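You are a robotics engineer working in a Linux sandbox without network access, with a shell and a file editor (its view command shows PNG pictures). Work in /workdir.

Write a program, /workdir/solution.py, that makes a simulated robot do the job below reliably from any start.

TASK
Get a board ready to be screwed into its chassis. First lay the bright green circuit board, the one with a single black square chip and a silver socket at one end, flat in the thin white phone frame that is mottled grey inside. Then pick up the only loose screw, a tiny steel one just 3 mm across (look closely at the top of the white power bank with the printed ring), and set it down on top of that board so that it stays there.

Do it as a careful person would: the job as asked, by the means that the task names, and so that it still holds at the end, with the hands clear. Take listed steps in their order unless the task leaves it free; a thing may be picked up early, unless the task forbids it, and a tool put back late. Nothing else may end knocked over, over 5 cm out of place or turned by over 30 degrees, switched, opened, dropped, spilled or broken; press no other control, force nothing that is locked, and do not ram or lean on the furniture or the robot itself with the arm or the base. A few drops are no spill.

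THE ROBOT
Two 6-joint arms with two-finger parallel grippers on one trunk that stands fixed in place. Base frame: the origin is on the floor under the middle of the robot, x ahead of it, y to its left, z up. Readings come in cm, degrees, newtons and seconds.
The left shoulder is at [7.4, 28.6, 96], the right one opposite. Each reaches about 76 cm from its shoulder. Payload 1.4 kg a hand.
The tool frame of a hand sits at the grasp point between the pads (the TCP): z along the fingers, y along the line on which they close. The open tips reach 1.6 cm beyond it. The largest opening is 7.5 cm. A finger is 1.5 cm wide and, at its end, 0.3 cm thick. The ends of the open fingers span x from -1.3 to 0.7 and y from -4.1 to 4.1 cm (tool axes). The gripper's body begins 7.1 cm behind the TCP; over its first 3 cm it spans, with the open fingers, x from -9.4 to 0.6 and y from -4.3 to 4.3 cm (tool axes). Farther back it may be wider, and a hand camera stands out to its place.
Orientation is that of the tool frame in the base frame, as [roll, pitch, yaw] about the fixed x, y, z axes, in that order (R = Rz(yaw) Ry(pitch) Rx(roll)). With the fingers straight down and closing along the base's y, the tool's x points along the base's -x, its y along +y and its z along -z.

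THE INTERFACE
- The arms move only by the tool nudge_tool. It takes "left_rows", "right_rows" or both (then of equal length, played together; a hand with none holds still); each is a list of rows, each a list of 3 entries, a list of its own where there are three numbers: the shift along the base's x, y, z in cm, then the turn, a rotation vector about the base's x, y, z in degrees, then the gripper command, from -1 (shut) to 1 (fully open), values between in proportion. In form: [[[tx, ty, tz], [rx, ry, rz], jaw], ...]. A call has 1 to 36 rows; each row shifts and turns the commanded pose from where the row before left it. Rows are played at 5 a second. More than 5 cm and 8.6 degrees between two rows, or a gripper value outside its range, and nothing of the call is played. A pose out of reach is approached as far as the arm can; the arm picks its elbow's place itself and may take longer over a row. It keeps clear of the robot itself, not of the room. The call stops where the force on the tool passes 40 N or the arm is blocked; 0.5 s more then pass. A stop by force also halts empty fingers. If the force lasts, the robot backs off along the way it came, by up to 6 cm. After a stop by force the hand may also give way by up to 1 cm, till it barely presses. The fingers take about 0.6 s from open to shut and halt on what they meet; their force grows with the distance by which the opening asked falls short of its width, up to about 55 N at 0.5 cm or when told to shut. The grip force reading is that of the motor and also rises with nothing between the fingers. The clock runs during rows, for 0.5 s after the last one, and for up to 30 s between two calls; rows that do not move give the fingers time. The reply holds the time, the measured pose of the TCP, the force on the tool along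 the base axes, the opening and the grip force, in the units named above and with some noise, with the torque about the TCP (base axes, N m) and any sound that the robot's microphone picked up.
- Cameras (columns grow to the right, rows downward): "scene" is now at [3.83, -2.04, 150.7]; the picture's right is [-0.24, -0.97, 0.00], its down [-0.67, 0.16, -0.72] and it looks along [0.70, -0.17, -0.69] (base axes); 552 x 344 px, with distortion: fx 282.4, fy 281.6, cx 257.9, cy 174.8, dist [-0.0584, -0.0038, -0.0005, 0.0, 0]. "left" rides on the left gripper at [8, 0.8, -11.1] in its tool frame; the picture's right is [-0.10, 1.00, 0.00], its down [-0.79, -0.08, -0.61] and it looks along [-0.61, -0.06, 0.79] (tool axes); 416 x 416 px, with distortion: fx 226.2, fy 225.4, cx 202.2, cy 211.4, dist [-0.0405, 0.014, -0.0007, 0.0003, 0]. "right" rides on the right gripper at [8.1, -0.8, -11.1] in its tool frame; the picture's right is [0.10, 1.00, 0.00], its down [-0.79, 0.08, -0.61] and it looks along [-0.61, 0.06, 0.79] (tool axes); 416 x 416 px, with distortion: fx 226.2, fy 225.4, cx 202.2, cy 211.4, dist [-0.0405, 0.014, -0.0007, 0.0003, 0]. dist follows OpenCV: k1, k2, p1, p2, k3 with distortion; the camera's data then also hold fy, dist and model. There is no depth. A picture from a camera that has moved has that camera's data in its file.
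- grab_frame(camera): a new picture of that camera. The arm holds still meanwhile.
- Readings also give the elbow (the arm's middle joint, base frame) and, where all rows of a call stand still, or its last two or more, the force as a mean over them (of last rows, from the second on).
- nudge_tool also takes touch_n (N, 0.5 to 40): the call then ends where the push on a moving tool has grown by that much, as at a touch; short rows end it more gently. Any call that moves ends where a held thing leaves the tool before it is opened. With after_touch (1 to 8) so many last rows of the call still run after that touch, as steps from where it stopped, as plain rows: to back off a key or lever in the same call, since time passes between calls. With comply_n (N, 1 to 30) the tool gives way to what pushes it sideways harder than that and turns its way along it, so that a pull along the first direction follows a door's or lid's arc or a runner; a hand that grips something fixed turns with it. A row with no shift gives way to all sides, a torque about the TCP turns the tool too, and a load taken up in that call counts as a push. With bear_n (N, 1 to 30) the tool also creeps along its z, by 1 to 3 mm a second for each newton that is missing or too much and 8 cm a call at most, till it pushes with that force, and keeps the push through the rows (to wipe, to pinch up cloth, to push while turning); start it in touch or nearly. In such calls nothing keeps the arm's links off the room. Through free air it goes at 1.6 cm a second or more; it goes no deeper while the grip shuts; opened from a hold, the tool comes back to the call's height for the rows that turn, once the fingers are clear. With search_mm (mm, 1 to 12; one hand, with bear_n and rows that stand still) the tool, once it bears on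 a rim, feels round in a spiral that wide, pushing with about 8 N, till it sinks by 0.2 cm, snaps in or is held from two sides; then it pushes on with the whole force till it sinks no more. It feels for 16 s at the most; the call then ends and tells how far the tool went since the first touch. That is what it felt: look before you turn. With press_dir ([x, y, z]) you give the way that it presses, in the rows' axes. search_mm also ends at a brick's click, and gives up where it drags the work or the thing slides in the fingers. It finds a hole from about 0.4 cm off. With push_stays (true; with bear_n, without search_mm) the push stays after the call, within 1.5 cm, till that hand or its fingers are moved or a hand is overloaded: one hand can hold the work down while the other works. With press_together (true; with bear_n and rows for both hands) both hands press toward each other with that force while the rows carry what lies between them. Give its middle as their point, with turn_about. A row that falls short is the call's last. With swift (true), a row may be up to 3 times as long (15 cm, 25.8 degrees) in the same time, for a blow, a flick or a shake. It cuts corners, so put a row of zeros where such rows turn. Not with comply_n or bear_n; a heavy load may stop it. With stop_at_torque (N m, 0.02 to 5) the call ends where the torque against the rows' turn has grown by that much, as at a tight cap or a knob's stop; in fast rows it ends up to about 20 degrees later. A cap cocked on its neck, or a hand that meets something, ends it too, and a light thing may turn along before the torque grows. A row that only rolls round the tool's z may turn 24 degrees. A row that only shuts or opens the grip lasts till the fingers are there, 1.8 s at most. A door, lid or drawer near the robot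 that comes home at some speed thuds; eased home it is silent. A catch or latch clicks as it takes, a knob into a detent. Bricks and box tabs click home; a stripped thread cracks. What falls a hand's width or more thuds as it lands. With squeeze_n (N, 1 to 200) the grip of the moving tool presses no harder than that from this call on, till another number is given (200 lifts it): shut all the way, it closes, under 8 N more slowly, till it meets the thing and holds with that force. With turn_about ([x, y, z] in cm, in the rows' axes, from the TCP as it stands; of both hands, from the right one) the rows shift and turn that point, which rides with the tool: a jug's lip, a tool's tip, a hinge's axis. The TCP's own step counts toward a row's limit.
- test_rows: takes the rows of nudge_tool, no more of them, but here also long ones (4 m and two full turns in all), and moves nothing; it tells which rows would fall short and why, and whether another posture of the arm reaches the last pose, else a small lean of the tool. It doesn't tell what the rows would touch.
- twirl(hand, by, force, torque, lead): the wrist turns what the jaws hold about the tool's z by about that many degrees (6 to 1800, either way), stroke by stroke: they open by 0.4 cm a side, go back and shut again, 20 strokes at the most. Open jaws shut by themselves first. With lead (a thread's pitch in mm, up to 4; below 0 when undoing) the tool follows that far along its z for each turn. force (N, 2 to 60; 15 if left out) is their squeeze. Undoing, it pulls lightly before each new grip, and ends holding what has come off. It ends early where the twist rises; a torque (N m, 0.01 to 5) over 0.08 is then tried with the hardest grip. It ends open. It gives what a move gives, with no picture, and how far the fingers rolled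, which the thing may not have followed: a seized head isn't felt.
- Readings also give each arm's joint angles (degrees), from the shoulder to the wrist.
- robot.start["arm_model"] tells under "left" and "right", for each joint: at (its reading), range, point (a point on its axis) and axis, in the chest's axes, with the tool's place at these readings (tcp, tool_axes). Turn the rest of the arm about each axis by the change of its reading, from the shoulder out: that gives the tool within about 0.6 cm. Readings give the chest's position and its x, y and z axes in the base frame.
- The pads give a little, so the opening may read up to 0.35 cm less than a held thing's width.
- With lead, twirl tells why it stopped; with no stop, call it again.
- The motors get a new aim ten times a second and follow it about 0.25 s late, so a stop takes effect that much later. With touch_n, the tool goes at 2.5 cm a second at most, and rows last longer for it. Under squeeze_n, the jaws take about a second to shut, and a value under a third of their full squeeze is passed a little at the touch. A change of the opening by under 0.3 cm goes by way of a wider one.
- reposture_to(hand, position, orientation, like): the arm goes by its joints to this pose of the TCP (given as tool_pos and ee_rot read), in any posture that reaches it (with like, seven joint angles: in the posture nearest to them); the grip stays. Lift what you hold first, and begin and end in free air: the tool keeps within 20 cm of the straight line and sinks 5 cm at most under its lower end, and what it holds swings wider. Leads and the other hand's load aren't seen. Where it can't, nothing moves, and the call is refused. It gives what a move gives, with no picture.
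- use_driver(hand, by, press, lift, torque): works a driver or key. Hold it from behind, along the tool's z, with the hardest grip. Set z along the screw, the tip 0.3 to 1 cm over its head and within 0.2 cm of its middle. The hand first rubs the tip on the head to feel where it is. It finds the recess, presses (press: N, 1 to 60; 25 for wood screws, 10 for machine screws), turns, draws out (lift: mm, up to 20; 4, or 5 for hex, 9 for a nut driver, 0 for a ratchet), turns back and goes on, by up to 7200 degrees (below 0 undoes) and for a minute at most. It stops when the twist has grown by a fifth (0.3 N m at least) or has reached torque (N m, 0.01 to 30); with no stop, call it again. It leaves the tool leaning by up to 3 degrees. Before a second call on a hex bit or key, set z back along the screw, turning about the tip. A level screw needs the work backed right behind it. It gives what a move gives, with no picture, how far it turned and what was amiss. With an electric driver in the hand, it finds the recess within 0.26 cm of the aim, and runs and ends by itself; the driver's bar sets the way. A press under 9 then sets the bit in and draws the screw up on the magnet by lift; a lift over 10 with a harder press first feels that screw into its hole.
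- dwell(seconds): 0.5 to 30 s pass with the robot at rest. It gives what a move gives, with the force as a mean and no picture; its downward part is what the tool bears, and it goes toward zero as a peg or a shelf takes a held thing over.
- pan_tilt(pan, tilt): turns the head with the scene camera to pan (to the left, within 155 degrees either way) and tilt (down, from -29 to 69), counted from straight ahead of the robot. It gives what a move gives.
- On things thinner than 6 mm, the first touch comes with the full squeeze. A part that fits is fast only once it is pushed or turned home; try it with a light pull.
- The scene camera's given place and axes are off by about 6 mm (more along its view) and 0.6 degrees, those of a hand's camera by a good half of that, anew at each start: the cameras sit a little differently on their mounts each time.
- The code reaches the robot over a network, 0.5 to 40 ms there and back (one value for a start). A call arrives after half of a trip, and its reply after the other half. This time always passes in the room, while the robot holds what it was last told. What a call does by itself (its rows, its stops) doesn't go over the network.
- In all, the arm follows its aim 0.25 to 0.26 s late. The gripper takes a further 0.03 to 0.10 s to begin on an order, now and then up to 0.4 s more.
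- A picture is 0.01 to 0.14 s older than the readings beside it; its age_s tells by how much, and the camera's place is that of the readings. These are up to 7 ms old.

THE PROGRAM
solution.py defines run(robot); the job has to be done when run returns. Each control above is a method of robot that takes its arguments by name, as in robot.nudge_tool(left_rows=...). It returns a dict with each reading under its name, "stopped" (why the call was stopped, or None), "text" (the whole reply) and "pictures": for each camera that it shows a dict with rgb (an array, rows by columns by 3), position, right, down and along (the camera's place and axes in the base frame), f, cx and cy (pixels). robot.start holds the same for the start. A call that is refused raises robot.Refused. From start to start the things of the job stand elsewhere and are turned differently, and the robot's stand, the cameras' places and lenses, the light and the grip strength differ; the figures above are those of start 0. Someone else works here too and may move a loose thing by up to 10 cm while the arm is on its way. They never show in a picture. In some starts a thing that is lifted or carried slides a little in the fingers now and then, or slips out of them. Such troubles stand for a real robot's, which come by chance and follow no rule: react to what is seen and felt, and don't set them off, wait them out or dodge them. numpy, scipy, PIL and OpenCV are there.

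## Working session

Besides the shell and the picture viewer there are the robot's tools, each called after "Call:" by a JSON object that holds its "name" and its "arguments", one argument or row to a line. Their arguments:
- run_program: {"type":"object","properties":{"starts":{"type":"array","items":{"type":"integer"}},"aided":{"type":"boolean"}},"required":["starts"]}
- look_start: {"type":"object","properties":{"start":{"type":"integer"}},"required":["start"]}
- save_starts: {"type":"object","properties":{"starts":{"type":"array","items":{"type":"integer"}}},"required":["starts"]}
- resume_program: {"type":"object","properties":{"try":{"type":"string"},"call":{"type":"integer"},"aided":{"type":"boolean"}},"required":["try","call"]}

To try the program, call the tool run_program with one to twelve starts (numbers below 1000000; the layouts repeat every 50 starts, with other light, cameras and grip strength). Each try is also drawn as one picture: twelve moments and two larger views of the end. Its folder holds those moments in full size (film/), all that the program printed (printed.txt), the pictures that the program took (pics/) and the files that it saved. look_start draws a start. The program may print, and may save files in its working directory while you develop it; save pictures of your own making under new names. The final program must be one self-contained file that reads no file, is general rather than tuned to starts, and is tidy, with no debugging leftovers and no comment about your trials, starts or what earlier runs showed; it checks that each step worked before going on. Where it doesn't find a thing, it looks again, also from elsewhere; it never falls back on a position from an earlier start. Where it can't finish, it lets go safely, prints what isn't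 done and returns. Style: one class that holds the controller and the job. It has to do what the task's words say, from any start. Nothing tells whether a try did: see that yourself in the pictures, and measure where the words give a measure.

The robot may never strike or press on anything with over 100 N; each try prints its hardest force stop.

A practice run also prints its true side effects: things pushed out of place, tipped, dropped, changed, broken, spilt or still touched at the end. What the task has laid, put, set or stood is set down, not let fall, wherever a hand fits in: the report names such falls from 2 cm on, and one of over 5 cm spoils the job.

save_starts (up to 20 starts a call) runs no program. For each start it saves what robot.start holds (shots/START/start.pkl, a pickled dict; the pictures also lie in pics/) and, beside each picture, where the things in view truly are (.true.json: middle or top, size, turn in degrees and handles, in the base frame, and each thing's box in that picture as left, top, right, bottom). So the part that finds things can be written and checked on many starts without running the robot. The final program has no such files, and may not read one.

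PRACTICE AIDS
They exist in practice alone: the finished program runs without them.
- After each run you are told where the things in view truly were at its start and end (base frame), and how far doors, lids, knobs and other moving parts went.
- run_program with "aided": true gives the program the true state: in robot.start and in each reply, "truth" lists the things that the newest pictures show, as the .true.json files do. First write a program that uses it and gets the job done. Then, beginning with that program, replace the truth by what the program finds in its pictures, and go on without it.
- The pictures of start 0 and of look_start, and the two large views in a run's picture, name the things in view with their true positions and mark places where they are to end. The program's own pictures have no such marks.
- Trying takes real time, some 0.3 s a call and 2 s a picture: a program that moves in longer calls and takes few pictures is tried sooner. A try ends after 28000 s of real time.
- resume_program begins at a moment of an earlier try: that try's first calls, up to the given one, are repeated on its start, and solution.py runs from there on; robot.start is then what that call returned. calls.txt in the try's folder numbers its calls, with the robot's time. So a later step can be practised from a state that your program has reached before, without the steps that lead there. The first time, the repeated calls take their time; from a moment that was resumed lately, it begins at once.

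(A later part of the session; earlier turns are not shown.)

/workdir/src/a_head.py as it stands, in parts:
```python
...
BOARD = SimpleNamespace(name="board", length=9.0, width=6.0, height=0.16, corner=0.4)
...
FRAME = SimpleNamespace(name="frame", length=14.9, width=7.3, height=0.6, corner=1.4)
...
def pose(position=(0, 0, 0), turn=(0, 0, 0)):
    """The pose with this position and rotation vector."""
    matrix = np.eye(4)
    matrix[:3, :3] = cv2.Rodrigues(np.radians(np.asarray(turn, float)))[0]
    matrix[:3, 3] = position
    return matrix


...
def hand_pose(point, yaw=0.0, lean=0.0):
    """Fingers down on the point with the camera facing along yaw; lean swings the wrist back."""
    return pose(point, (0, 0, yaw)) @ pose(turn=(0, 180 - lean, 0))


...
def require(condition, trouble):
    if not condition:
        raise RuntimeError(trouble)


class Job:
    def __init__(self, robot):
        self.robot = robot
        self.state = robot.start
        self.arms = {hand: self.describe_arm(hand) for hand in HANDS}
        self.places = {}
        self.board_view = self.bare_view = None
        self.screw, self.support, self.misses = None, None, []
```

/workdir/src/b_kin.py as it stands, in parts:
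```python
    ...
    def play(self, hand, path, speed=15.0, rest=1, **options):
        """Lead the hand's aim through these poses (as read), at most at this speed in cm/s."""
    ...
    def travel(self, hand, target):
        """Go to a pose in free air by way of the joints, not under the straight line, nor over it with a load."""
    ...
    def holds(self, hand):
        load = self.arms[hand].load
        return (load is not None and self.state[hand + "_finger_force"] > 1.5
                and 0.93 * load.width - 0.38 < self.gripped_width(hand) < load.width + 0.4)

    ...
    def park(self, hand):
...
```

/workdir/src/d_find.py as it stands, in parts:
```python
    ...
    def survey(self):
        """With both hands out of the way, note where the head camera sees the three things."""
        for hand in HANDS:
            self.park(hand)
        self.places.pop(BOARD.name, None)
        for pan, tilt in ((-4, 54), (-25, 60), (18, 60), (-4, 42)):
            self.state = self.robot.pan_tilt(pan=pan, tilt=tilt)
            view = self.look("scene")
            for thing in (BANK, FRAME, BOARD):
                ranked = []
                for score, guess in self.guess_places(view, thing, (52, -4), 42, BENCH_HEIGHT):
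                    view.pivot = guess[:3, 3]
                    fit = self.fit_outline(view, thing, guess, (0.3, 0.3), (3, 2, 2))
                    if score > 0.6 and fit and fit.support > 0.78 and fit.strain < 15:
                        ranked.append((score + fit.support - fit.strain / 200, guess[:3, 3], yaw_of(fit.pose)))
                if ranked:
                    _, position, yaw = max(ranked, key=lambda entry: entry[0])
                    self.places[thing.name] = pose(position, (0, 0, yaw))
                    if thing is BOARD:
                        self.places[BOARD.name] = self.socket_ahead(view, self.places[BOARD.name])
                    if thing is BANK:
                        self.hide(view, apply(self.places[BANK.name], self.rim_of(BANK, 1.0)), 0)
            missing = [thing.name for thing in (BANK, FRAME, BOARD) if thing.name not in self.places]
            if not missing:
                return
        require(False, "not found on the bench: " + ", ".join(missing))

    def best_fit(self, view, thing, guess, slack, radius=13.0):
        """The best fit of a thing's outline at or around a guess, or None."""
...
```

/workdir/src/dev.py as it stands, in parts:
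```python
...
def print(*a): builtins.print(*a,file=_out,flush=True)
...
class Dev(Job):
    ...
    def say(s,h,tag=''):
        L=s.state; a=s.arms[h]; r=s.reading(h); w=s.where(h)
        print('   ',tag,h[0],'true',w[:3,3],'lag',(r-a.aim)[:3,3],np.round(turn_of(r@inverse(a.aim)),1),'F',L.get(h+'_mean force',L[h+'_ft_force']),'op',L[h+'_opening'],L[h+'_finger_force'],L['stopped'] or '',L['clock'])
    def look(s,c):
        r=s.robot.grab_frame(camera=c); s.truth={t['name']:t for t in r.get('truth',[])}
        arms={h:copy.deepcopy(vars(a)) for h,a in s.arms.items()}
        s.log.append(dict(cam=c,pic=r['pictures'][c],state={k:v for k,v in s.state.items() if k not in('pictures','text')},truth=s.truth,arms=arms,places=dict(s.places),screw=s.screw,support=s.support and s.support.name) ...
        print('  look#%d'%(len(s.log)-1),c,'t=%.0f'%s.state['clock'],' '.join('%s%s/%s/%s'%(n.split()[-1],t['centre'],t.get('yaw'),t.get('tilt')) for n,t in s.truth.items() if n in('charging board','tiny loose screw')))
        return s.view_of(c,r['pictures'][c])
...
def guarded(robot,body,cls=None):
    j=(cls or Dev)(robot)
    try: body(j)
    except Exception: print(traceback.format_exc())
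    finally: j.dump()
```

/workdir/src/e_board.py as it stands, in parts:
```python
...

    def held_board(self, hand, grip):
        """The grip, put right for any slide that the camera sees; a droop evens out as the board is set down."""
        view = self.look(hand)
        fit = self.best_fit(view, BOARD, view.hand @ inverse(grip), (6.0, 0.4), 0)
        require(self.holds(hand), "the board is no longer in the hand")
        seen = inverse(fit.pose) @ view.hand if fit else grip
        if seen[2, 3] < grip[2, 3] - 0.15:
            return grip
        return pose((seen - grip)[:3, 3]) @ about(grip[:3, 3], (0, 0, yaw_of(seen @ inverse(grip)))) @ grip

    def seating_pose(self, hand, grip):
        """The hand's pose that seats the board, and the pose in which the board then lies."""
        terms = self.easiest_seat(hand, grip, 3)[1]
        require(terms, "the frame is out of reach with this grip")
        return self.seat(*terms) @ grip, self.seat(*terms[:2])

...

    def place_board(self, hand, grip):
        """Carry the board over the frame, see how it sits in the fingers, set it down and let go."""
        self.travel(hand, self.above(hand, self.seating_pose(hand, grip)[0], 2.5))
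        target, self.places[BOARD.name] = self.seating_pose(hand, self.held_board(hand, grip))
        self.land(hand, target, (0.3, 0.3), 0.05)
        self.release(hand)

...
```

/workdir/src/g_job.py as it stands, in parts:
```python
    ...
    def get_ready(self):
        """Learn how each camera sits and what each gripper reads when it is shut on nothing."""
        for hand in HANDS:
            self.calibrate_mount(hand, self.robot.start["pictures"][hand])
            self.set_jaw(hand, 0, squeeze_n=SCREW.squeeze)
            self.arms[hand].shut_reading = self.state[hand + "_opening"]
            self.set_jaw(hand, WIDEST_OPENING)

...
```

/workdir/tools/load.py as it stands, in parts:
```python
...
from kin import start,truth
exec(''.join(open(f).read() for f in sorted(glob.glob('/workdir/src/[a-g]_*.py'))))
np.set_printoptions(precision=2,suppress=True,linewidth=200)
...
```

```bash
cd /workdir && cat > tools/ed.py <<'E'
def sub(p,old,new,n=1):
    s=open(p).read(); assert s.count(old)>=1,(p,old); open(p,'w').write(s.replace(old,new) if n==0 else s.replace(old,new,n))
def cut(p,a,b,new):
    s=open(p).read(); i=s.index(a); j=s.index(b,i) if b else len(s); open(p,'w').write(s[:i]+new+s[j:])
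A,B,C,D,E,F,G=['/workdir/src/'+n for n in ('a_head.py','b_kin.py','c_vis.py','d_find.py','e_board.py','f_screw.py','g_job.py')]
DEV='/workdir/src/dev.py'
E
python3 - <<'X'
exec(open('tools/ed.py').read())
sub(D,'fit.support > 0.78 and fit.strain < 15:','fit.support > 0.78 and (fit.strain < 15 or thing is BOARD):')
sub(A,'        self.places = {}\n','        self.places, self.doubted_places = {}, []\n')
sub(E,'''    def held_board(self, hand, grip):
        """The grip, put right for any slide that the camera sees; a droop evens out as the board is set down."""
        view = self.look(hand)
''','''    def held_board(self, view, grip):
        """The grip, put right for any slide that the camera sees; a droop evens out as the board is set down."""
''')
sub(E,'require(self.holds(hand), "the board is no longer in the hand")','require(self.holds(view.name), "the board is no longer in the hand")')
sub(E,'''    def place_board(self, hand, grip):''','''    def confirm_frame(self, view):
        """Make sure that the frame is still under the board, unless it has turned up there after such a doubt."""
        place = self.places[FRAME.name]
        fit = self.best_fit(view, FRAME, place, (1.5, 0.5), 0)
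        if all(np.linalg.norm((other - place)[:2, 3]) > 2 for other in self.doubted_places + [fit.pose] * bool(fit)):
            self.doubted_places.append(place)
            require(False, "the frame is no longer where it was")

    def place_board(self, hand, grip):''')
sub(E,'''        target, self.places[BOARD.name] = self.seating_pose(hand, self.held_board(hand, grip))
''','''        view = self.look(hand)
        self.confirm_frame(view)
        target, self.places[BOARD.name] = self.seating_pose(hand, self.held_board(view, grip))
''')
sub(E,'''        if all(np.linalg.norm((other - place)[:2, 3]) > 2 for other in self.doubted_places + [fit.pose] * bool(fit)):
''','''        witnesses = self.doubted_places + ([fit.pose] if fit else [])
        if all(np.linalg.norm((witness - place)[:2, 3]) > 2 for witness in witnesses):
''')
X
cat > /tmp/t8.py <<'E'
class Dev2(Dev):
    def confirm_frame(s,v):
        try: super().confirm_frame(v)
        except RuntimeError as e:
            print('IGNORED',e)
def body(j):
    j.get_ready(); j.park('left'); j.park('right')
    j.run()
    h='right'; j.travel(h,hand_pose((45,-25,90))); j.say(h,'before')
    j.play(h,[pose((40,0,0))@j.arms[h].aim],rest=3); j.say(h,'after out of reach'); print(j.state['text'][:200])
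    j.travel(h,hand_pose((45,-25,90))); j.say(h,'back'); j.park(h); j.say(h,'parked')
def run(robot): guarded(robot,lambda j:(j.run(),rest(j)),Dev2)
def rest(j):
    h='right'; j.travel(h,hand_pose((45,-25,90))); j.say(h,'before')
    j.play(h,[pose((40,0,0))@j.arms[h].aim],rest=3); j.say(h,'after out of reach'); print(j.state['text'][:200])
    j.travel(h,hand_pose((45,-25,90))); j.say(h,'back'); j.park(h); j.say(h,'parked')
E
./build.sh src/dev.py /tmp/t8.py
```

```text
(no output)
```

Call:
{"name": "run_program", "arguments": {
  "starts": [15],
  "aided": true
}}

```text
start 15: the program ran to its end; ended at 532 s after 292 calls; force stops 1, the hardest at 40 N; side effects: none; picture: runs/032_start15/film.png
truly, at the start (base frame, cm): charging board middle [45.3, -24.0, 76.3], turned -169.0 degrees; white phone frame middle [62.8, -11.7, 76.3], turned -98.0 degrees; wireless power bank middle [47.9, 10.0, 76.9], turned 0.0 degrees; power bank button middle [50.4, 1.9, 77.9], slid to -0.0 (shut 0.0, open 0.2)
truly, at the end (base frame, cm): charging board middle [62.5, -11.8, 76.9], turned -98.0 degrees; white phone frame middle [62.8, -11.7, 76.3], turned -98.0 degrees; wireless power bank middle [47.9, 10.0, 76.9], turned 0.0 degrees
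truly, parts that move: power bank button slides from 0 (shut) to 2 (open) mm: -0 at the start, -0 to -0 on the way, -0 at the end; hot plate dial turns from -50 (shut) to 50 (open) degrees: -50 at the start, -50 to -50 on the way, -50 at the end; charger lid turns from 0 (shut) to 105 (open) degrees: -0 at the start, -0 to -0 on the way, -0 at the end; hot plate power button slides from 0 (shut) to 2 (open) mm: -0 at the start, -0 to -0 on the way, -0 at the end; charger power button slides from 0 (shut) to 2 (open) mm: -0 at the start, -0 to -0 on the way, -0 at the end; alcohol spray bottle trigger turns from 0 (shut) to 20 (open) degrees: -0 at the start, -0 to -0 on the way, -0 at the end
```

```bash
cd /workdir && python3 tools/res.py 032 v | cut -c1-1500; grep -nE 'force on the tool|out of reach|before|back|parked' runs/032_start15/out.txt | cut -c1-260; grep -B12 -m1 'force on the tool' runs/032_start15/out.txt | cut -c1-200
```

```text
032_start15 board 0.1 -0.3 0.6 yaw 0 | screw -4.8 -20.7 -0.8 tilt 0 at look 59/68 t=513
    FOUND [48.27 12.21 77.8 ] power bank | PLAN left power bank ((-14, 6, 0), 0) 1.2s | PICKED lean 8 l op 0.08 3.8  130.5 | FOUND [54.37 23.76 76.  ] None | PLAN left power bank ((14, -6, 0), 0) 1.0s | !: the left hand stopped: stopped in row 3 (left hand): the held thing left the tool; the  | FOUND [54.57 23.06 76.  ] None | PLAN left power bank ((-14, 6, 0), 0) 1.1s | PICKED lean 8 l op 0.0 54.4  355.6 | FOUND [42.57 -3.1  76.  ] None | PLAN right board ((2.1, -1.2, 0.16), 22) 0.9s | !: the right hand stopped: stopped in row 2 (right hand): the force on the tool passed its | FOUND [42.42 -2.4  76.  ] None | PLAN right board ((2, 0, 0.16), 26) 1.0s | PICKED lean 8 r op 0.23 10.6  492.8 | FOUND [ 63.14 -13.32  76.16] board
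253:    TEXT ['stops so far: 1, the hardest at 40 N', 'stopped in row 2 (right hand): the force on the tool passed its limit at 40 N (the readings are from after the stop); the commanded pose is now the measured one']
254:Starting afresh: the right hand stopped: stopped in row 2 (right hand): the force on the tool passed its limit at 40 N (the readings are from after the stop); the commanded pose is now the measured one.
339:    before r true [ 44.81 -25.07  89.9 ] lag [-0.19 -0.07 -0.1 ] [ 0.4 -0.   0.1] F [-6.83, -0.66, -1.94] op 7.49 0.0  523.6
341:    after out of reach r true [ 53.84 -24.39  88.46] lag [-0.5   0.05 -1.46] [-0.2  2.2 -0. ] F [-1.4, -0.3, -3.1] op 7.49 0.0  525.6
351:    back r true [ 44.87 -25.1   89.55] lag [-0.13 -0.1  -0.46] [-0.1  0.8  0.1] F [7.61, -0.14, 0.92] op 7.49 0.1  528.5
353:    parked r true [ 26.92 -42.05  92.95] lag [-0.08 -0.05 -0.04] [ 0.1  0.9 -0.2] F [3.36, -1.09, 1.36] op 7.49 0.0  531.5
    down r true [42.56 -2.63 76.29] lag [0.11 0.19 0.51] [ 0.  -0.   0.1] F [-4.7, -3.9, 1.6] op 2.96 0.0  415.0
  look#59 right t=415 board[62.5, -11.8, 76.9]/-98.0/0 screw[42.7, -4.2, 76.1]/-160.0/0
    specks wood 28.3@[42.4 -3.1] 2.2@[43.5 -5.4] 1.5@[39.  -1.6]
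    sighted miss [-0.45  0.31 -0.14]
    poised r true [42.54 -3.06 76.61] lag [-0.31  0.06 -0.68] [-0.9  0.9 -0.1] F [1.0, 0.6, -1.5] op 2.96 0.1  423.6
    trace z-floor/aim-floor 1.18/0.80 1.00/0.45 0.98/0.10 0.95/-0.25 1.00/0.48
    down r true [42.43 -2.96 76.28] lag [0.16 0.23 0.52] [-0.1 -0.2  0.1] F [-4.4, -4.7, 1.8] op 2.96 0.1  428.7
  look#60 right t=429 board[62.5, -11.8, 76.9]/-98.0/0
    specks wood 30.5@[42.5 -3. ] 0.5@[39.9 -6.3] 0.5@[40.5 -7.4]
    sighted miss [-0.03  0.11 -0.2 ]
    landed miss [-0.06  0.08  0.2 ] [-0.3  0.2  0.1] r true [42.43 -2.96 76.28] lag [0.16 0.23 0.52] [-0.1 -0.2  0.1] F [-4.4, -4.7, 1.8] op 2.96 0.1  428.7
    jaw 0.9 r true [42.6 -2.9 76.3] lag [0.33 0.28 0.54] [-0.1 -0.2 -0.1] F [-1.54, -1.24, 1.72] op 1.13 0.0  431.6
    TEXT ['stops so far: 1, the hardest at 40 N', 'stopped in row 2 (right hand): the force on the tool passed its limit at 40 N (the readings are from after the stop); the commanded pose is now the m
```

```bash
cd /workdir && awk '/^FOUND/{n++} n>=1' runs/032_start15/out.txt | grep -vE 'specks wood [0-4]\.|spot (frame|power)' | head -75 | cut -c1-190
```

```text
FOUND [48.27 12.21 77.8 ] power bank
PLAN left power bank ((-14, 6, 0), 0) 1.2s
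  look#11 left t=100 board[62.5, -11.8, 76.9]/-98.0/0
    jaw 3.0 l true [47.83 10.38 85.99] lag [ 0.04 -0.09  0.24] [-0.  -0.4  0.1] F [-1.6, 0.64, -0.03] op 3.04 0.0  104.1
  look#12 left t=106 board[62.5, -11.8, 76.9]/-98.0/0
    specks bank 11.9@[48.3 12.1] 4.4@[48.8  1.4] 3.8@[44.7  3. ]
    poised l true [49.04 11.76 79.5 ] lag [ 0.05 -0.04  0.42] [-0.2 -0.5 -0.1] F [-2.8, 0.8, 0.9] op 3.04 0.0  109.4
    trace z-floor/aim-floor 1.47/0.80 1.09/0.45 1.08/0.10 1.05/-0.25 1.10/0.57
    down l true [48.6  11.92 78.18] lag [ 0.19 -0.09  0.53] [-0.3 -0.5 -0. ] F [1.9, -0.6, 1.9] op 3.04 0.1  114.6
  look#13 left t=115 board[62.5, -11.8, 76.9]/-98.0/0 screw[47.9, 11.9, 77.9]/-90.0/0
    specks bank 8.2@[48.2 11.8] 2.7@[48.3  2.6] 2.6@[50.7 14.9]
    sighted miss [-0.41  0.28 -0.28]
    poised l true [48.26 11.8  78.57] lag [-0.3   0.13 -0.52] [0.3 0.7 0.2] F [3.8, -1.2, -0.8] op 3.04 0.1  119.7
    trace z-floor/aim-floor 1.42/0.80 1.14/0.45 1.11/0.10 1.09/-0.25 1.12/0.61
    down l true [48.16 11.78 78.21] lag [ 0.15 -0.07  0.51] [-0.2 -0.6 -0. ] F [3.4, -1.0, 1.5] op 3.04 0.0  124.8
  look#14 left t=125 board[62.5, -11.8, 76.9]/-98.0/0
    specks bank 10.9@[48.1 11.8] 6.8@[50.1 10.7] 4.5@[45.   7.8]
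    sighted miss [-0.16 -0.02 -0.32]
    landed miss [ 0.1  -0.06  0.34] [-0.3 -0.1  0.1] l true [48.16 11.78 78.22] lag [ 0.15 -0.07  0.51] [-0.2 -0.6 -0. ] F [3.4, -1.0, 1.5] op 3.04 0.0  124.8
    jaw 0.9 l true [48.15 11.75 78.19] lag [ 0.14 -0.09  0.48] [-0.2 -0.6  0. ] F [-0.29, 0.09, 1.07] op 0.82 0.0  127.8
    jaw 0.0 l true [48.21 11.77 78.35] lag [ 0.21 -0.07  0.64] [-0.4 -0.9  0.1] F [1.11, -0.38, 1.26] op 0.08 3.5  129.0
  look#15 left t=130 board[62.5, -11.8, 76.9]/-98.0/0
    specks bank 4.3@[49.4  7.7] 3.5@[49.   9.4] 3.1@[46.9 12.2]
    PICKED lean 8 l true [48.67 11.57 79.64] lag [-0.27  0.1  -0.61] [ 0.3  0.9 -0. ] F [4.4, -2.5, -0.6] op 0.08 3.8  130.5
  look#16 left t=134 board[62.5, -11.8, 76.9]/-98.0/0
  look#17 left t=138 board[62.5, -11.8, 76.9]/-98.0/0
  look#18 left t=142 board[62.5, -11.8, 76.9]/-98.0/0
  look#19 left t=146 board[62.5, -11.8, 76.9]/-98.0/0
  look#20 left t=151 board[62.5, -11.8, 76.9]/-98.0/0
  look#21 left t=154 board[62.5, -11.8, 76.9]/-98.0/0
    poised l true [54.61 23.51 77.42] lag [-0.1  -0.07  0.14] [-0.   0.2 -0.1] F [-1.7, -0.2, -0.2] op 0.08 3.9  157.2
    trace z-floor/aim-floor 1.77/0.80 1.10/0.45 0.94/0.10 0.82/-0.25 0.80/-0.60 0.84/0.29
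    down l true [54.24 23.54 76.12] lag [ 0.27 -0.05  0.55] [-0.1 -0.6  0. ] F [-5.9, 1.8, 1.5] op 0.08 3.2  163.3
    landed miss [ 0.04 -0.12  0.04] [-0.   0.  -0.2] l true [54.24 23.54 76.12] lag [ 0.27 -0.05  0.55] [-0.1 -0.6  0. ] F [-5.9, 1.8, 1.5] op 0.08 3.2  163.3
    jaw 0.7 l true [54.21 23.52 76.12] lag [ 0.24 -0.07  0.55] [-0.1 -0.6  0. ] F [-0.96, 0.0, 0.94] op 0.78 0.1  164.6
  look#22 left t=169 board[62.5, -11.8, 76.9]/-98.0/0
    specks wood 22.5@[54.4 23.8] 1.9@[59.4 26.2] 1.8@[60.6 28. ]
FOUND [54.37 23.76 76.  ] None
PLAN left power bank ((14, -6, 0), 0) 1.0s
    jaw 3.0 l true [54.11 23.16 83.97] lag [-0.22 -0.24 -0.44] [-0.2  0.9 -1. ] F [-0.26, 0.0, 0.06] op 3.0 0.1  172.2
  look#23 left t=174 board[62.5, -11.8, 76.9]/-98.0/0
    specks wood 25.7@[54.3 23.9] 1.5@[55.9 26.9] 1.3@[54.9 21.7]
    poised l true [54.95 23.76 77.2 ] lag [-0.07 -0.07 -0.08] [-0.1  0.2 -0.2] F [2.4, 0.1, -0.5] op 3.0 0.1  187.2
    trace z-floor/aim-floor 1.65/0.80 1.15/0.45 1.14/0.10 1.12/-0.25 1.19/0.61
    down l true [54.65 23.71 76.48] lag [ 0.21 -0.07  0.58] [-0.1 -0.5 -0.1] F [0.6, 0.3, 1.9] op 3.0 0.2  192.3
  look#24 left t=192 board[62.5, -11.8, 76.9]/-98.0/0 screw[54.0, 23.6, 76.1]/-101.0/0
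    specks wood 19.2@[54.3 23.6] 1.8@[52.4 19.8] 1.4@[50.1 22.7]
    sighted miss [-0.5   0.17 -0.33]
    poised l true [54.37 23.6  76.74] lag [-0.37 -0.08 -0.54] [ 0.1  0.8 -0.2] F [4.4, -0.1, -1.2] op 3.0 0.0  200.6
    trace z-floor/aim-floor 1.41/0.80 1.16/0.45 1.14/0.10 1.12/-0.25 1.19/0.61
    down l true [54.2  23.6  76.48] lag [ 0.17 -0.06  0.58] [ 0.  -0.6  0. ] F [6.1, -1.3, 2.3] op 3.0 0.1  205.7
  look#25 left t=206 board[62.5, -11.8, 76.9]/-98.0/0 screw[54.0, 23.6, 76.1]/-101.0/0
    specks wood 17.4@[54.3 23.6] 4.4@[52.3 19.8] 1.3@[53.7 22.8]
    sighted miss [-0.04 -0.04 -0.39]
    landed miss [-0.02 -0.04  0.4 ] [ 0.5 -0.  -0.1] l true [54.2  23.6  76.48] lag [ 0.17 -0.06  0.58] [ 0.  -0.6  0. ] F [6.1, -1.3, 2.3] op 3.0 0.1  205.7
    jaw 0.9 l true [54.18 23.45 76.44] lag [ 0.15 -0.21  0.54] [-0.4 -0.5 -0. ] F [0.55, -0.29, 1.37] op 0.78 0.2  208.3
    TEXT ['stopped in row 3 (left hand): the held thing left the tool; the commanded pose is now the measured one']
Starting afresh: the left hand stopped: stopped in row 3 (left hand): the held thing left the tool; the commanded pose is now the measured one.
    jaw 7.5 l true [27.23 40.05 92.88] lag [ 0.23  0.05 -0.12] [0.  0.2 0.1] F [2.96, 1.03, 0.25] op 7.49 0.0  218.2
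  look#26 scene t=219 board[62.5, -11.8, 76.9]/-98.0/0 screw[54.0, 23.3, 76.1]/-100.0/0
survey {'power bank': (array([48.45,  9.95, 76.  ]), 90), 'frame': (array([ 63.1 , -11.45,  76.  ]), 82), 'board': (array([ 63.25, -11.65,  76.  ]), -100)}
  look#27 right t=226 board[62.5, -11.8, 76.9]/-98.0/0 screw[54.0, 23.3, 76.1]/-100.0/0
    seated True [-0.14  0.25  0.6 ] 179.33848721983549
  look#28 left t=236 board[62.5, -11.8, 76.9]/-98.0/0
    specks wood 8.7@[54.6 23.1] 2.5@[52.4 19.7] 2.0@[59.8 26.3]
  look#29 left t=239 board[62.5, -11.8, 76.9]/-98.0/0
  look#30 left t=242 board[62.5, -11.8, 76.9]/-98.0/0 screw[54.0, 23.3, 76.1]/-100.0/0
    specks bank 3.7@[51.4 10.4] 3.6@[47.1 12.1] 2.7@[49.5 12.1]
  look#31 left t=244 board[62.5, -11.8, 76.9]/-98.0/0
  look#32 left t=247 board[62.5, -11.8, 76.9]/-98.0/0
    specks bank 2.9@[49.9 12.3] 2.5@[48.7  8. ] 2.3@[51.3  7.9]
  look#33 left t=250 board[62.5, -11.8, 76.9]/-98.0/0
  look#34 left t=253 board[62.5, -11.8, 76.9]/-98.0/0
    specks bank 4.3@[49.6 12.2] 3.6@[50.7 15.3] 3.2@[50.1 10.8]
  look#35 left t=255 board[62.5, -11.8, 76.9]/-98.0/0
```

```bash
cd /workdir && ls src tools && wc -l src/*.py && cat build.sh && cat src/a_head.py
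```

```text
src:
a_head.py
b_kin.py
c_vis.py
d_find.py
dev.py
e_board.py
f_screw.py
g_job.py

tools:
base.py
base2.py
ed.py
evb.py
evw.py
fin.py
finger.npy
kin.py
lg.py
load.py
mkds.py
mont.py
res.py
shb.py
shw.py
summ.py
vis.py
  133 src/a_head.py
  256 src/b_kin.py
  194 src/c_vis.py
   99 src/d_find.py
   74 src/dev.py
  149 src/e_board.py
  250 src/f_screw.py
   46 src/g_job.py
 1201 total
#!/bin/bash
cd /workdir; cat src/[a-g]_*.py "$@" > solution.py; python3 -m py_compile solution.py
"""Lay the green board in the phone frame, then set the loose screw down on the board.

Lengths are in cm and angles in degrees. A pose is a 4 x 4 matrix in the base frame, and the
pose of a hand is taken midway between the ends of its fingers. The arms' readings are off by
some degrees, so every close look at a thing that lies flat also tells how the hand truly stands.
"""
import itertools
from contextlib import suppress
from types import SimpleNamespace

import cv2
import numpy as np
from scipy.ndimage import map_coordinates, median_filter
from scipy.optimize import least_squares
from scipy.spatial.transform import Rotation

HANDS = ("left", "right")
JOINTS = [0, 1, 3, 4, 5, 6]
BENCH_HEIGHT = 76.0
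TIP_BEYOND_TCP = 1.6
WIDEST_OPENING = 7.5
TIP_CORNERS = np.array([[0.6, 0, 0], [-0.46, 0, 0]])
POISE_HEIGHT = 1.2
CARRY_HEIGHT = 79.6
STEEPEST_LEAN = 47
CELL = 0.05

BOARD = SimpleNamespace(name="board", length=9.0, width=6.0, height=0.16, corner=0.4)
SOCKET = SimpleNamespace(foot=(3.8, 0, 0.16), length=1.35, width=1.0)
CHIP = (-2.6, 0, 0.25)
FRAME = SimpleNamespace(name="frame", length=14.9, width=7.3, height=0.6, corner=1.4)
BANK = SimpleNamespace(name="power bank", length=19.0, width=8.0, height=1.8, corner=1.4)
BUTTON_CORNERS = np.array([[-8.1, -2.5, 1.8], [8.1, 2.5, 1.8]])
# The fingers let go of the screw by a hair only: on opening wider they would drag the board along.
SCREW = SimpleNamespace(name="screw", width=0.3, height=0.3, squeeze=8, opening=3.0, parting=0.7)
# Spots on the board for the screw, each with a cost; the plain field before the socket is best.
SCREW_SPOTS = {(2, 0): 0, (2.1, 1.2): 1, (2.1, -1.2): 1, (0, 0): 2, (-0.3, 1.4): 3, (-0.3, -1.4): 3, (-2.6, 0): 5}

# Outline of a finger as its own hand's camera sees it; y counts from the finger's pad.
FINGER = np.array([
    [-3.41, 0.0, -4.19], [-2.24, 0.0, -2.30], [-1.13, 0.0, -0.80], [-0.46, 0.0, -0.15],
    [0.64, 0.0, -0.16], [0.5, 0.35, 0.0], [0.5, 0.53, -1.02], [0.5, 0.82, -2.64],
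    [0.5, 1.64, -4.62], [0.5, 2.36, -6.35]])


def pose(position=(0, 0, 0), turn=(0, 0, 0)):
    """The pose with this position and rotation vector."""
    matrix = np.eye(4)
    matrix[:3, :3] = cv2.Rodrigues(np.radians(np.asarray(turn, float)))[0]
    matrix[:3, 3] = position
    return matrix


def turn_of(matrix):
    return Rotation.from_matrix(matrix[:3, :3]).as_rotvec(degrees=True)


def yaw_of(matrix):
    return np.degrees(np.arctan2(matrix[1, 0], matrix[0, 0]))


def wrap(angle, period=360):
    return (angle + period / 2) % period - period / 2


def inverse(matrix):
    return np.linalg.inv(matrix)


def apply(matrix, points):
    return np.asarray(points, float) @ matrix[:3, :3].T + matrix[:3, 3]


def about(point, turn):
    """The motion that turns everything about this point."""
    return pose(point, turn) @ pose(-np.asarray(point, float))


def raised(matrix, height):
    return pose((0, 0, height)) @ matrix


def hand_pose(point, yaw=0.0, lean=0.0):
    """Fingers down on the point with the camera facing along yaw; lean swings the wrist back."""
    return pose(point, (0, 0, yaw)) @ pose(turn=(0, 180 - lean, 0))


def resting_pose(point, yaw, lean):
    """Like hand_pose, but resting at the point's height, with the part of the pads that comes lowest around it."""
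    hand = hand_pose(point, yaw, lean) @ pose((-0.15 - lean / 130, 0, 0))
    return raised(hand, point[2] - apply(hand, TIP_CORNERS)[:, 2].min())


def distance_outside(thing, place, points):
    """How far points lie outside a thing's outline, seen from above; negative inside it."""
    beyond = np.abs(apply(inverse(place), points)[..., :2]) - [thing.length / 2, thing.width / 2] + thing.corner
    return np.linalg.norm(beyond.clip(0), axis=-1) + beyond.max(-1).clip(max=0) - thing.corner


def blur(image, sigma):
    return cv2.GaussianBlur(image.astype(np.float32), (0, 0), sigma / CELL)


def grow(image, radius):
    disc = cv2.getStructuringElement(cv2.MORPH_ELLIPSE, (2 * round(radius / CELL) + 1,) * 2)
    return cv2.dilate(image.astype(np.float32), disc).astype(image.dtype)


def around(image, radius):
    """The highest value on a circle round each cell."""
    cells = round(radius / CELL)
    circle = cv2.circle(np.zeros((2 * cells + 3,) * 2, np.uint8), (cells + 1, cells + 1), cells, 1, 2)
    return cv2.dilate(image.astype(np.float32), circle)


def other_hand(hand):
    return HANDS[1 - HANDS.index(hand)]


def require(condition, trouble):
    if not condition:
        raise RuntimeError(trouble)


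class Job:
    def __init__(self, robot):
        self.robot = robot
        self.state = robot.start
        self.arms = {hand: self.describe_arm(hand) for hand in HANDS}
        self.places, self.doubted_places = {}, []
        self.board_view = self.bare_view = None
        self.screw, self.support, self.misses = None, None, []
```

```bash
cd /workdir && cat src/b_kin.py
```

```text
    # ------------------------------------------------------------------ kinematics

    def describe_arm(self, hand):
        start = self.robot.start
        model = start["arm_model"][hand]
        chest = np.array(start["chest position"])
        axes = np.array(model["axis"])[JOINTS]
        tool = pose(chest + model["tcp"], turn_of(np.array(model["tool_axes"]).T))
        return SimpleNamespace(
            at=np.array(model["at"])[JOINTS], range=np.array(model["range"])[JOINTS],
            points=np.array(model["point"])[JOINTS] + chest,
            axes=axes / np.linalg.norm(axes, axis=1, keepdims=True),
            tip=tool @ pose((0, 0, TIP_BEYOND_TCP)), aim=self.reading(hand), jaw=1.0,
            mount=inverse(self.reading(hand)) @ self.camera_pose(start["pictures"][hand]),
            mount_shift=np.zeros(3), errors=[], load=None, taken_at=None, shut_reading=0.0)

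    def reading(self, hand):
        turn = Rotation.from_euler("xyz", self.state[hand + "_ee_rot"], degrees=True)
        tool = pose(self.state[hand + "_tool_pos"], turn.as_rotvec(degrees=True))
        return tool @ pose((0, 0, TIP_BEYOND_TCP))

    def error_near(self, hand, point):
        """The tilt and the height that the hand's readings lack there, going by the looks taken nearest."""
        samples = [(1e-9, np.zeros(4))] + [(1 / (np.linalg.norm(place - point) ** 4 + 50), error)
                                           for place, error in self.arms[hand].errors]
        return sum(weight * error for weight, error in samples) / sum(weight for weight, _ in samples)

    def as_true(self, hand, read):
        error = self.error_near(hand, read[:3, 3])
        return raised(about(read[:3, 3], error[:3]) @ read, error[3])

    def as_read(self, hand, true):
        error = self.error_near(hand, true[:3, 3])
        return raised(about(true[:3, 3], -error[:3]) @ true, -error[3])

    def where(self, hand):
        return self.as_true(hand, self.reading(hand))

    def forward(self, hand, angles):
        """The hand's pose at these joint angles, and its Jacobian."""
        arm = self.arms[hand]
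        chain, axes, points = np.eye(4), [], []
        for axis, point, change in zip(arm.axes, arm.points, angles - arm.at):
            axes.append(chain[:3, :3] @ axis)
            points.append(apply(chain, point))
            chain = chain @ about(point, axis * change)
        tip = chain @ arm.tip
        return tip, np.vstack([np.cross(axes, tip[:3, 3] - np.array(points)).T, np.array(axes).T])

    def solve(self, hand, target, margin=1.0):
        """Joint angles for a pose that keep a margin from the stops and from a straight elbow."""
        arm = self.arms[hand]
        low, high = arm.range[:, 0] + margin, arm.range[:, 1] - margin
        low[2] = 18 + 3 * margin
        offset = target[:2, 3] - arm.points[0, :2]
        bearing = np.degrees(np.arctan2(offset[1], offset[0]))
        roll = wrap(np.degrees(np.arctan2(-target[0, 1], target[1, 1])) - bearing)
        angles = np.array([bearing * arm.axes[0, 2], 45, 75, 50, 90, -roll * arm.axes[0, 2]])
        weight = np.array([1, 1, 1, 20, 20, 20.0])
        previous = np.inf
        for step in range(40):
            angles = np.clip(angles, low, high)
            tip, jacobian = self.forward(hand, angles)
            error = weight * np.r_[target[:3, 3] - tip[:3, 3], np.radians(turn_of(target @ inverse(tip)))]
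            size = np.linalg.norm(error)
            if size < 0.01:
                return angles
            if step > 5 and size > 0.95 * previous:
                break
            previous, jacobian = size, jacobian * weight[:, None]
            change = np.degrees(np.linalg.solve(jacobian.T @ jacobian + 0.3 * np.eye(6), jacobian.T @ error))
            angles = angles + change * min(1, 30 / np.abs(change).max())
        return None

    def reaches(self, hand, target, margin=4.0):
        return self.solve(hand, self.as_read(hand, target), margin) is not None

    def bearing(self, hand, point):
        offset = point - self.arms[hand].points[0]
        return np.degrees(np.arctan2(offset[1], offset[0]))

    def stretch(self, hand, point):
        return np.linalg.norm((point - self.arms[hand].points[0])[:2])

    def nearer_hand(self, point):
        return min(HANDS, key=lambda hand: self.stretch(hand, point))

    def swung(self, hand, start, height):
        """The pose after a turn of the shoulder alone that lifts the hand by this height."""
        angles = self.solve(hand, start, 0)
        twist = self.forward(hand, self.joint_angles(hand) if angles is None else angles)[1][:, 1]
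        twist = twist * height / twist[2]
        return pose(twist[:3]) @ about(start[:3, 3], np.degrees(twist[3:])) @ start

    def above(self, hand, target, height):
        """A pose this far over the target; close to it, one that keeps the elbow as it will be down there."""
        if height > 3 and self.reaches(hand, raised(target, height)):
            return raised(target, height)
        return self.as_true(hand, self.swung(hand, self.as_read(hand, target), height))

    # ------------------------------------------------------------------ motion

    def play(self, hand, path, speed=15.0, rest=1, **options):
        """Lead the hand's aim through these poses (as read), at most at this speed in cm/s."""
        arm = self.arms[hand]
        rows = []
        for target in path:
            shift = (target - arm.aim) @ [0, 0, -TIP_BEYOND_TCP, 1]
            turn = turn_of(target @ inverse(arm.aim))
            count = int(np.ceil(max(5 * np.linalg.norm(shift) / speed, np.linalg.norm(turn) / 8, 1e-6)))
            rows += [[(shift[:3] / count).tolist(), (turn / count).tolist(), arm.jaw]] * count
            arm.aim = target
        rows += [[[0, 0, 0], [0, 0, 0], arm.jaw]] * rest
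        for first in range(0, len(rows), 36):
            self.state = self.robot.nudge_tool(**{hand + "_rows": rows[first:first + 36]}, **options)
            if self.state["stopped"] or "out of reach" in self.state["text"]:
                break
        if self.state["stopped"] or "now the measured" in self.state["text"]:
            arm.aim = self.reading(hand)
        elif "out of reach" in self.state["text"]:
            self.reset_aim(hand)
        if "left the tool" in self.state["text"]:
            arm.load = None
        require(not self.state["stopped"], f"the {hand} hand stopped: {self.state['stopped']}")

    def reset_aim(self, hand):
        """After a move that fell short, make the hand aim where it is."""
        self.arms[hand].aim = self.reading(hand)
        self.state = self.robot.reposture_to(hand=hand, position=self.state[hand + "_tool_pos"],
                                             orientation=self.state[hand + "_ee_rot"],
                                             like=self.state[hand + "_joint angles"])

    def set_jaw(self, hand, opening, **options):
        self.arms[hand].jaw = 2 * opening / WIDEST_OPENING - 1
        self.play(hand, [], rest=3, **options)

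    def joint_angles(self, hand):
        return np.array(self.state[hand + "_joint angles"])[JOINTS]

    def travel(self, hand, target):
        """Go to a pose in free air by way of the joints, not under the straight line, nor over it with a load."""
        arm = self.arms[hand]
        goal = self.as_read(hand, target)
        end = self.solve(hand, goal)
        require(end is not None, f"the {hand} hand can't reach its goal")
        begin, height = self.joint_angles(hand), arm.aim[2, 3]
        count = int(np.abs(end - begin).max() / 5) + 1
        path = []
        for share in np.arange(1, count) / count:
            waypoint = self.forward(hand, begin + share * (end - begin))[0]
            lack = height + share * (goal[2, 3] - height) - waypoint[2, 3]
            path.append(raised(waypoint, lack if arm.load else max(0, lack)))
        self.play(hand, path + [goal], speed=9 if arm.load else 18, rest=3)
        require(np.linalg.norm((goal - self.reading(hand))[:3, 3]) < 3.5, f"the {hand} hand fell short of its goal")

    def approach(self, hand, target, heights, sight):
        """Come down over a target by stages; at each, sight() tells anew where it is, till it stays put."""
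        heights = list(heights)
        for _ in range(len(heights) + 5):
            expected = self.as_read(hand, target)
            self.travel(hand, self.above(hand, target, heights[0]))
            target = sight()
            if np.linalg.norm((self.as_read(hand, target) - expected)[:3, 3]) < 0.3 * heights[0]:
                heights.pop(0)
            if not heights:
                return target
        require(False, f"the {hand} hand's target doesn't stay put")

    def land(self, hand, target, tolerance, depth, sight=None):
        """Bring the hand down on a surface, again till it rests within tolerance along and across its fingers."""
        drift = np.zeros(3)
        for _ in range(5):
            aim = pose(-drift) @ self.as_read(hand, target)
            self.poise(hand, aim, min(tolerance) / 2)
            self.touch_down(hand, aim[2, 3] - depth)
            drift += 0.7 * ((self.reading(hand) - aim)[:3, 3] * [1, 1, 0] - drift)
            target = sight() if sight else target
            miss = (self.where(hand) - target)[:2, 3]
            across = target[:2, 1] / np.linalg.norm(target[:2, 1])
            if abs(miss @ [across[1], -across[0]]) < tolerance[0] and abs(miss @ across) < tolerance[1]:
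                return
            self.lift(hand, POISE_HEIGHT)
        require(False, f"the {hand} hand doesn't come down where it should")

    def poise(self, hand, goal, tolerance):
        """Settle a shoulder's turn above the goal; a fading wiggle frees the joints from their friction."""
        aim = self.swung(hand, goal, POISE_HEIGHT)
        for _ in range(4):
            angles = self.solve(hand, aim, 0)
            require(angles is not None, f"the {hand} hand can't reach down there")
            wiggle = [angles + np.array([0.5, 0, -1.1, 0.7, 0.6, 0.7]) * (-1) ** k * (1 - k / 8) for k in range(8)]
            self.play(hand, [aim] * 3 + [self.forward(hand, each)[0] for each in wiggle] + [aim], speed=6)
            here = self.reading(hand)
            landing = self.swung(hand, here, goal[2, 3] - here[2, 3])
            shift, turn = (goal - landing)[:3, 3], turn_of(goal @ inverse(landing))
            if np.linalg.norm(shift) < tolerance and np.linalg.norm(turn) < 5 * tolerance:
                return
            aim = pose(0.7 * shift) @ about(aim[:3, 3], 0.7 * turn) @ aim

    def touch_down(self, hand, floor):
        """Lower the hand by the shoulder till it reads this height or trails its aim more than friction explains."""
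        arm = self.arms[hand]
        step = POISE_HEIGHT
        for _ in range(20):
            self.play(hand, [self.swung(hand, arm.aim, -step)], speed=2.5)
            here = self.reading(hand)
            lever = np.linalg.norm(here[:2, 3] - arm.points[0, :2])
            if here[2, 3] < floor:
                return
            if here[2, 3] - arm.aim[2, 3] > lever * np.radians(1.5):
                self.play(hand, [self.swung(hand, here, -lever * np.radians(0.6))])
                return
            step = np.clip(here[2, 3] - floor, 0.2, 0.35)
        require(False, f"the {hand} hand found no surface under it")

    def lift(self, hand, height):
        self.play(hand, [self.swung(hand, self.reading(hand), height + 0.7)], speed=4)

    def rise(self, hand, height=CARRY_HEIGHT):
        lack = height - self.where(hand)[2, 3]
        if lack > 0.5:
            self.lift(hand, lack)

    def grasp(self, hand, thing):
        """Shut the fingers on the thing between them and lift it."""
        arm = self.arms[hand]
        self.set_jaw(hand, 0, squeeze_n=thing.squeeze)
        arm.load, arm.taken_at = thing, self.where(hand)
        if not self.holds(hand):
            self.release(hand)
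            require(False, f"the fingers missed the {thing.name}")
        self.rise(hand)

    def gripped_width(self, hand):
        return self.state[hand + "_opening"] - self.arms[hand].shut_reading

    def holds(self, hand):
        load = self.arms[hand].load
        return (load is not None and self.state[hand + "_finger_force"] > 1.5
                and 0.93 * load.width - 0.38 < self.gripped_width(hand) < load.width + 0.4)

    def release(self, hand):
        arm = self.arms[hand]
        self.set_jaw(hand, arm.load.parting)
        arm.load = None
        self.lift(hand, 3)

    def park(self, hand):
        require(not self.holds(hand), f"the {hand} hand still holds something")
        target = hand_pose((27, 40 if hand == "left" else -42, 93))
        if np.linalg.norm((target - self.where(hand))[:3, 3]) > 4:
            self.rise(hand, BENCH_HEIGHT + 7)
            self.travel(hand, target)
        if self.arms[hand].jaw < 1:
            self.set_jaw(hand, WIDEST_OPENING)
```

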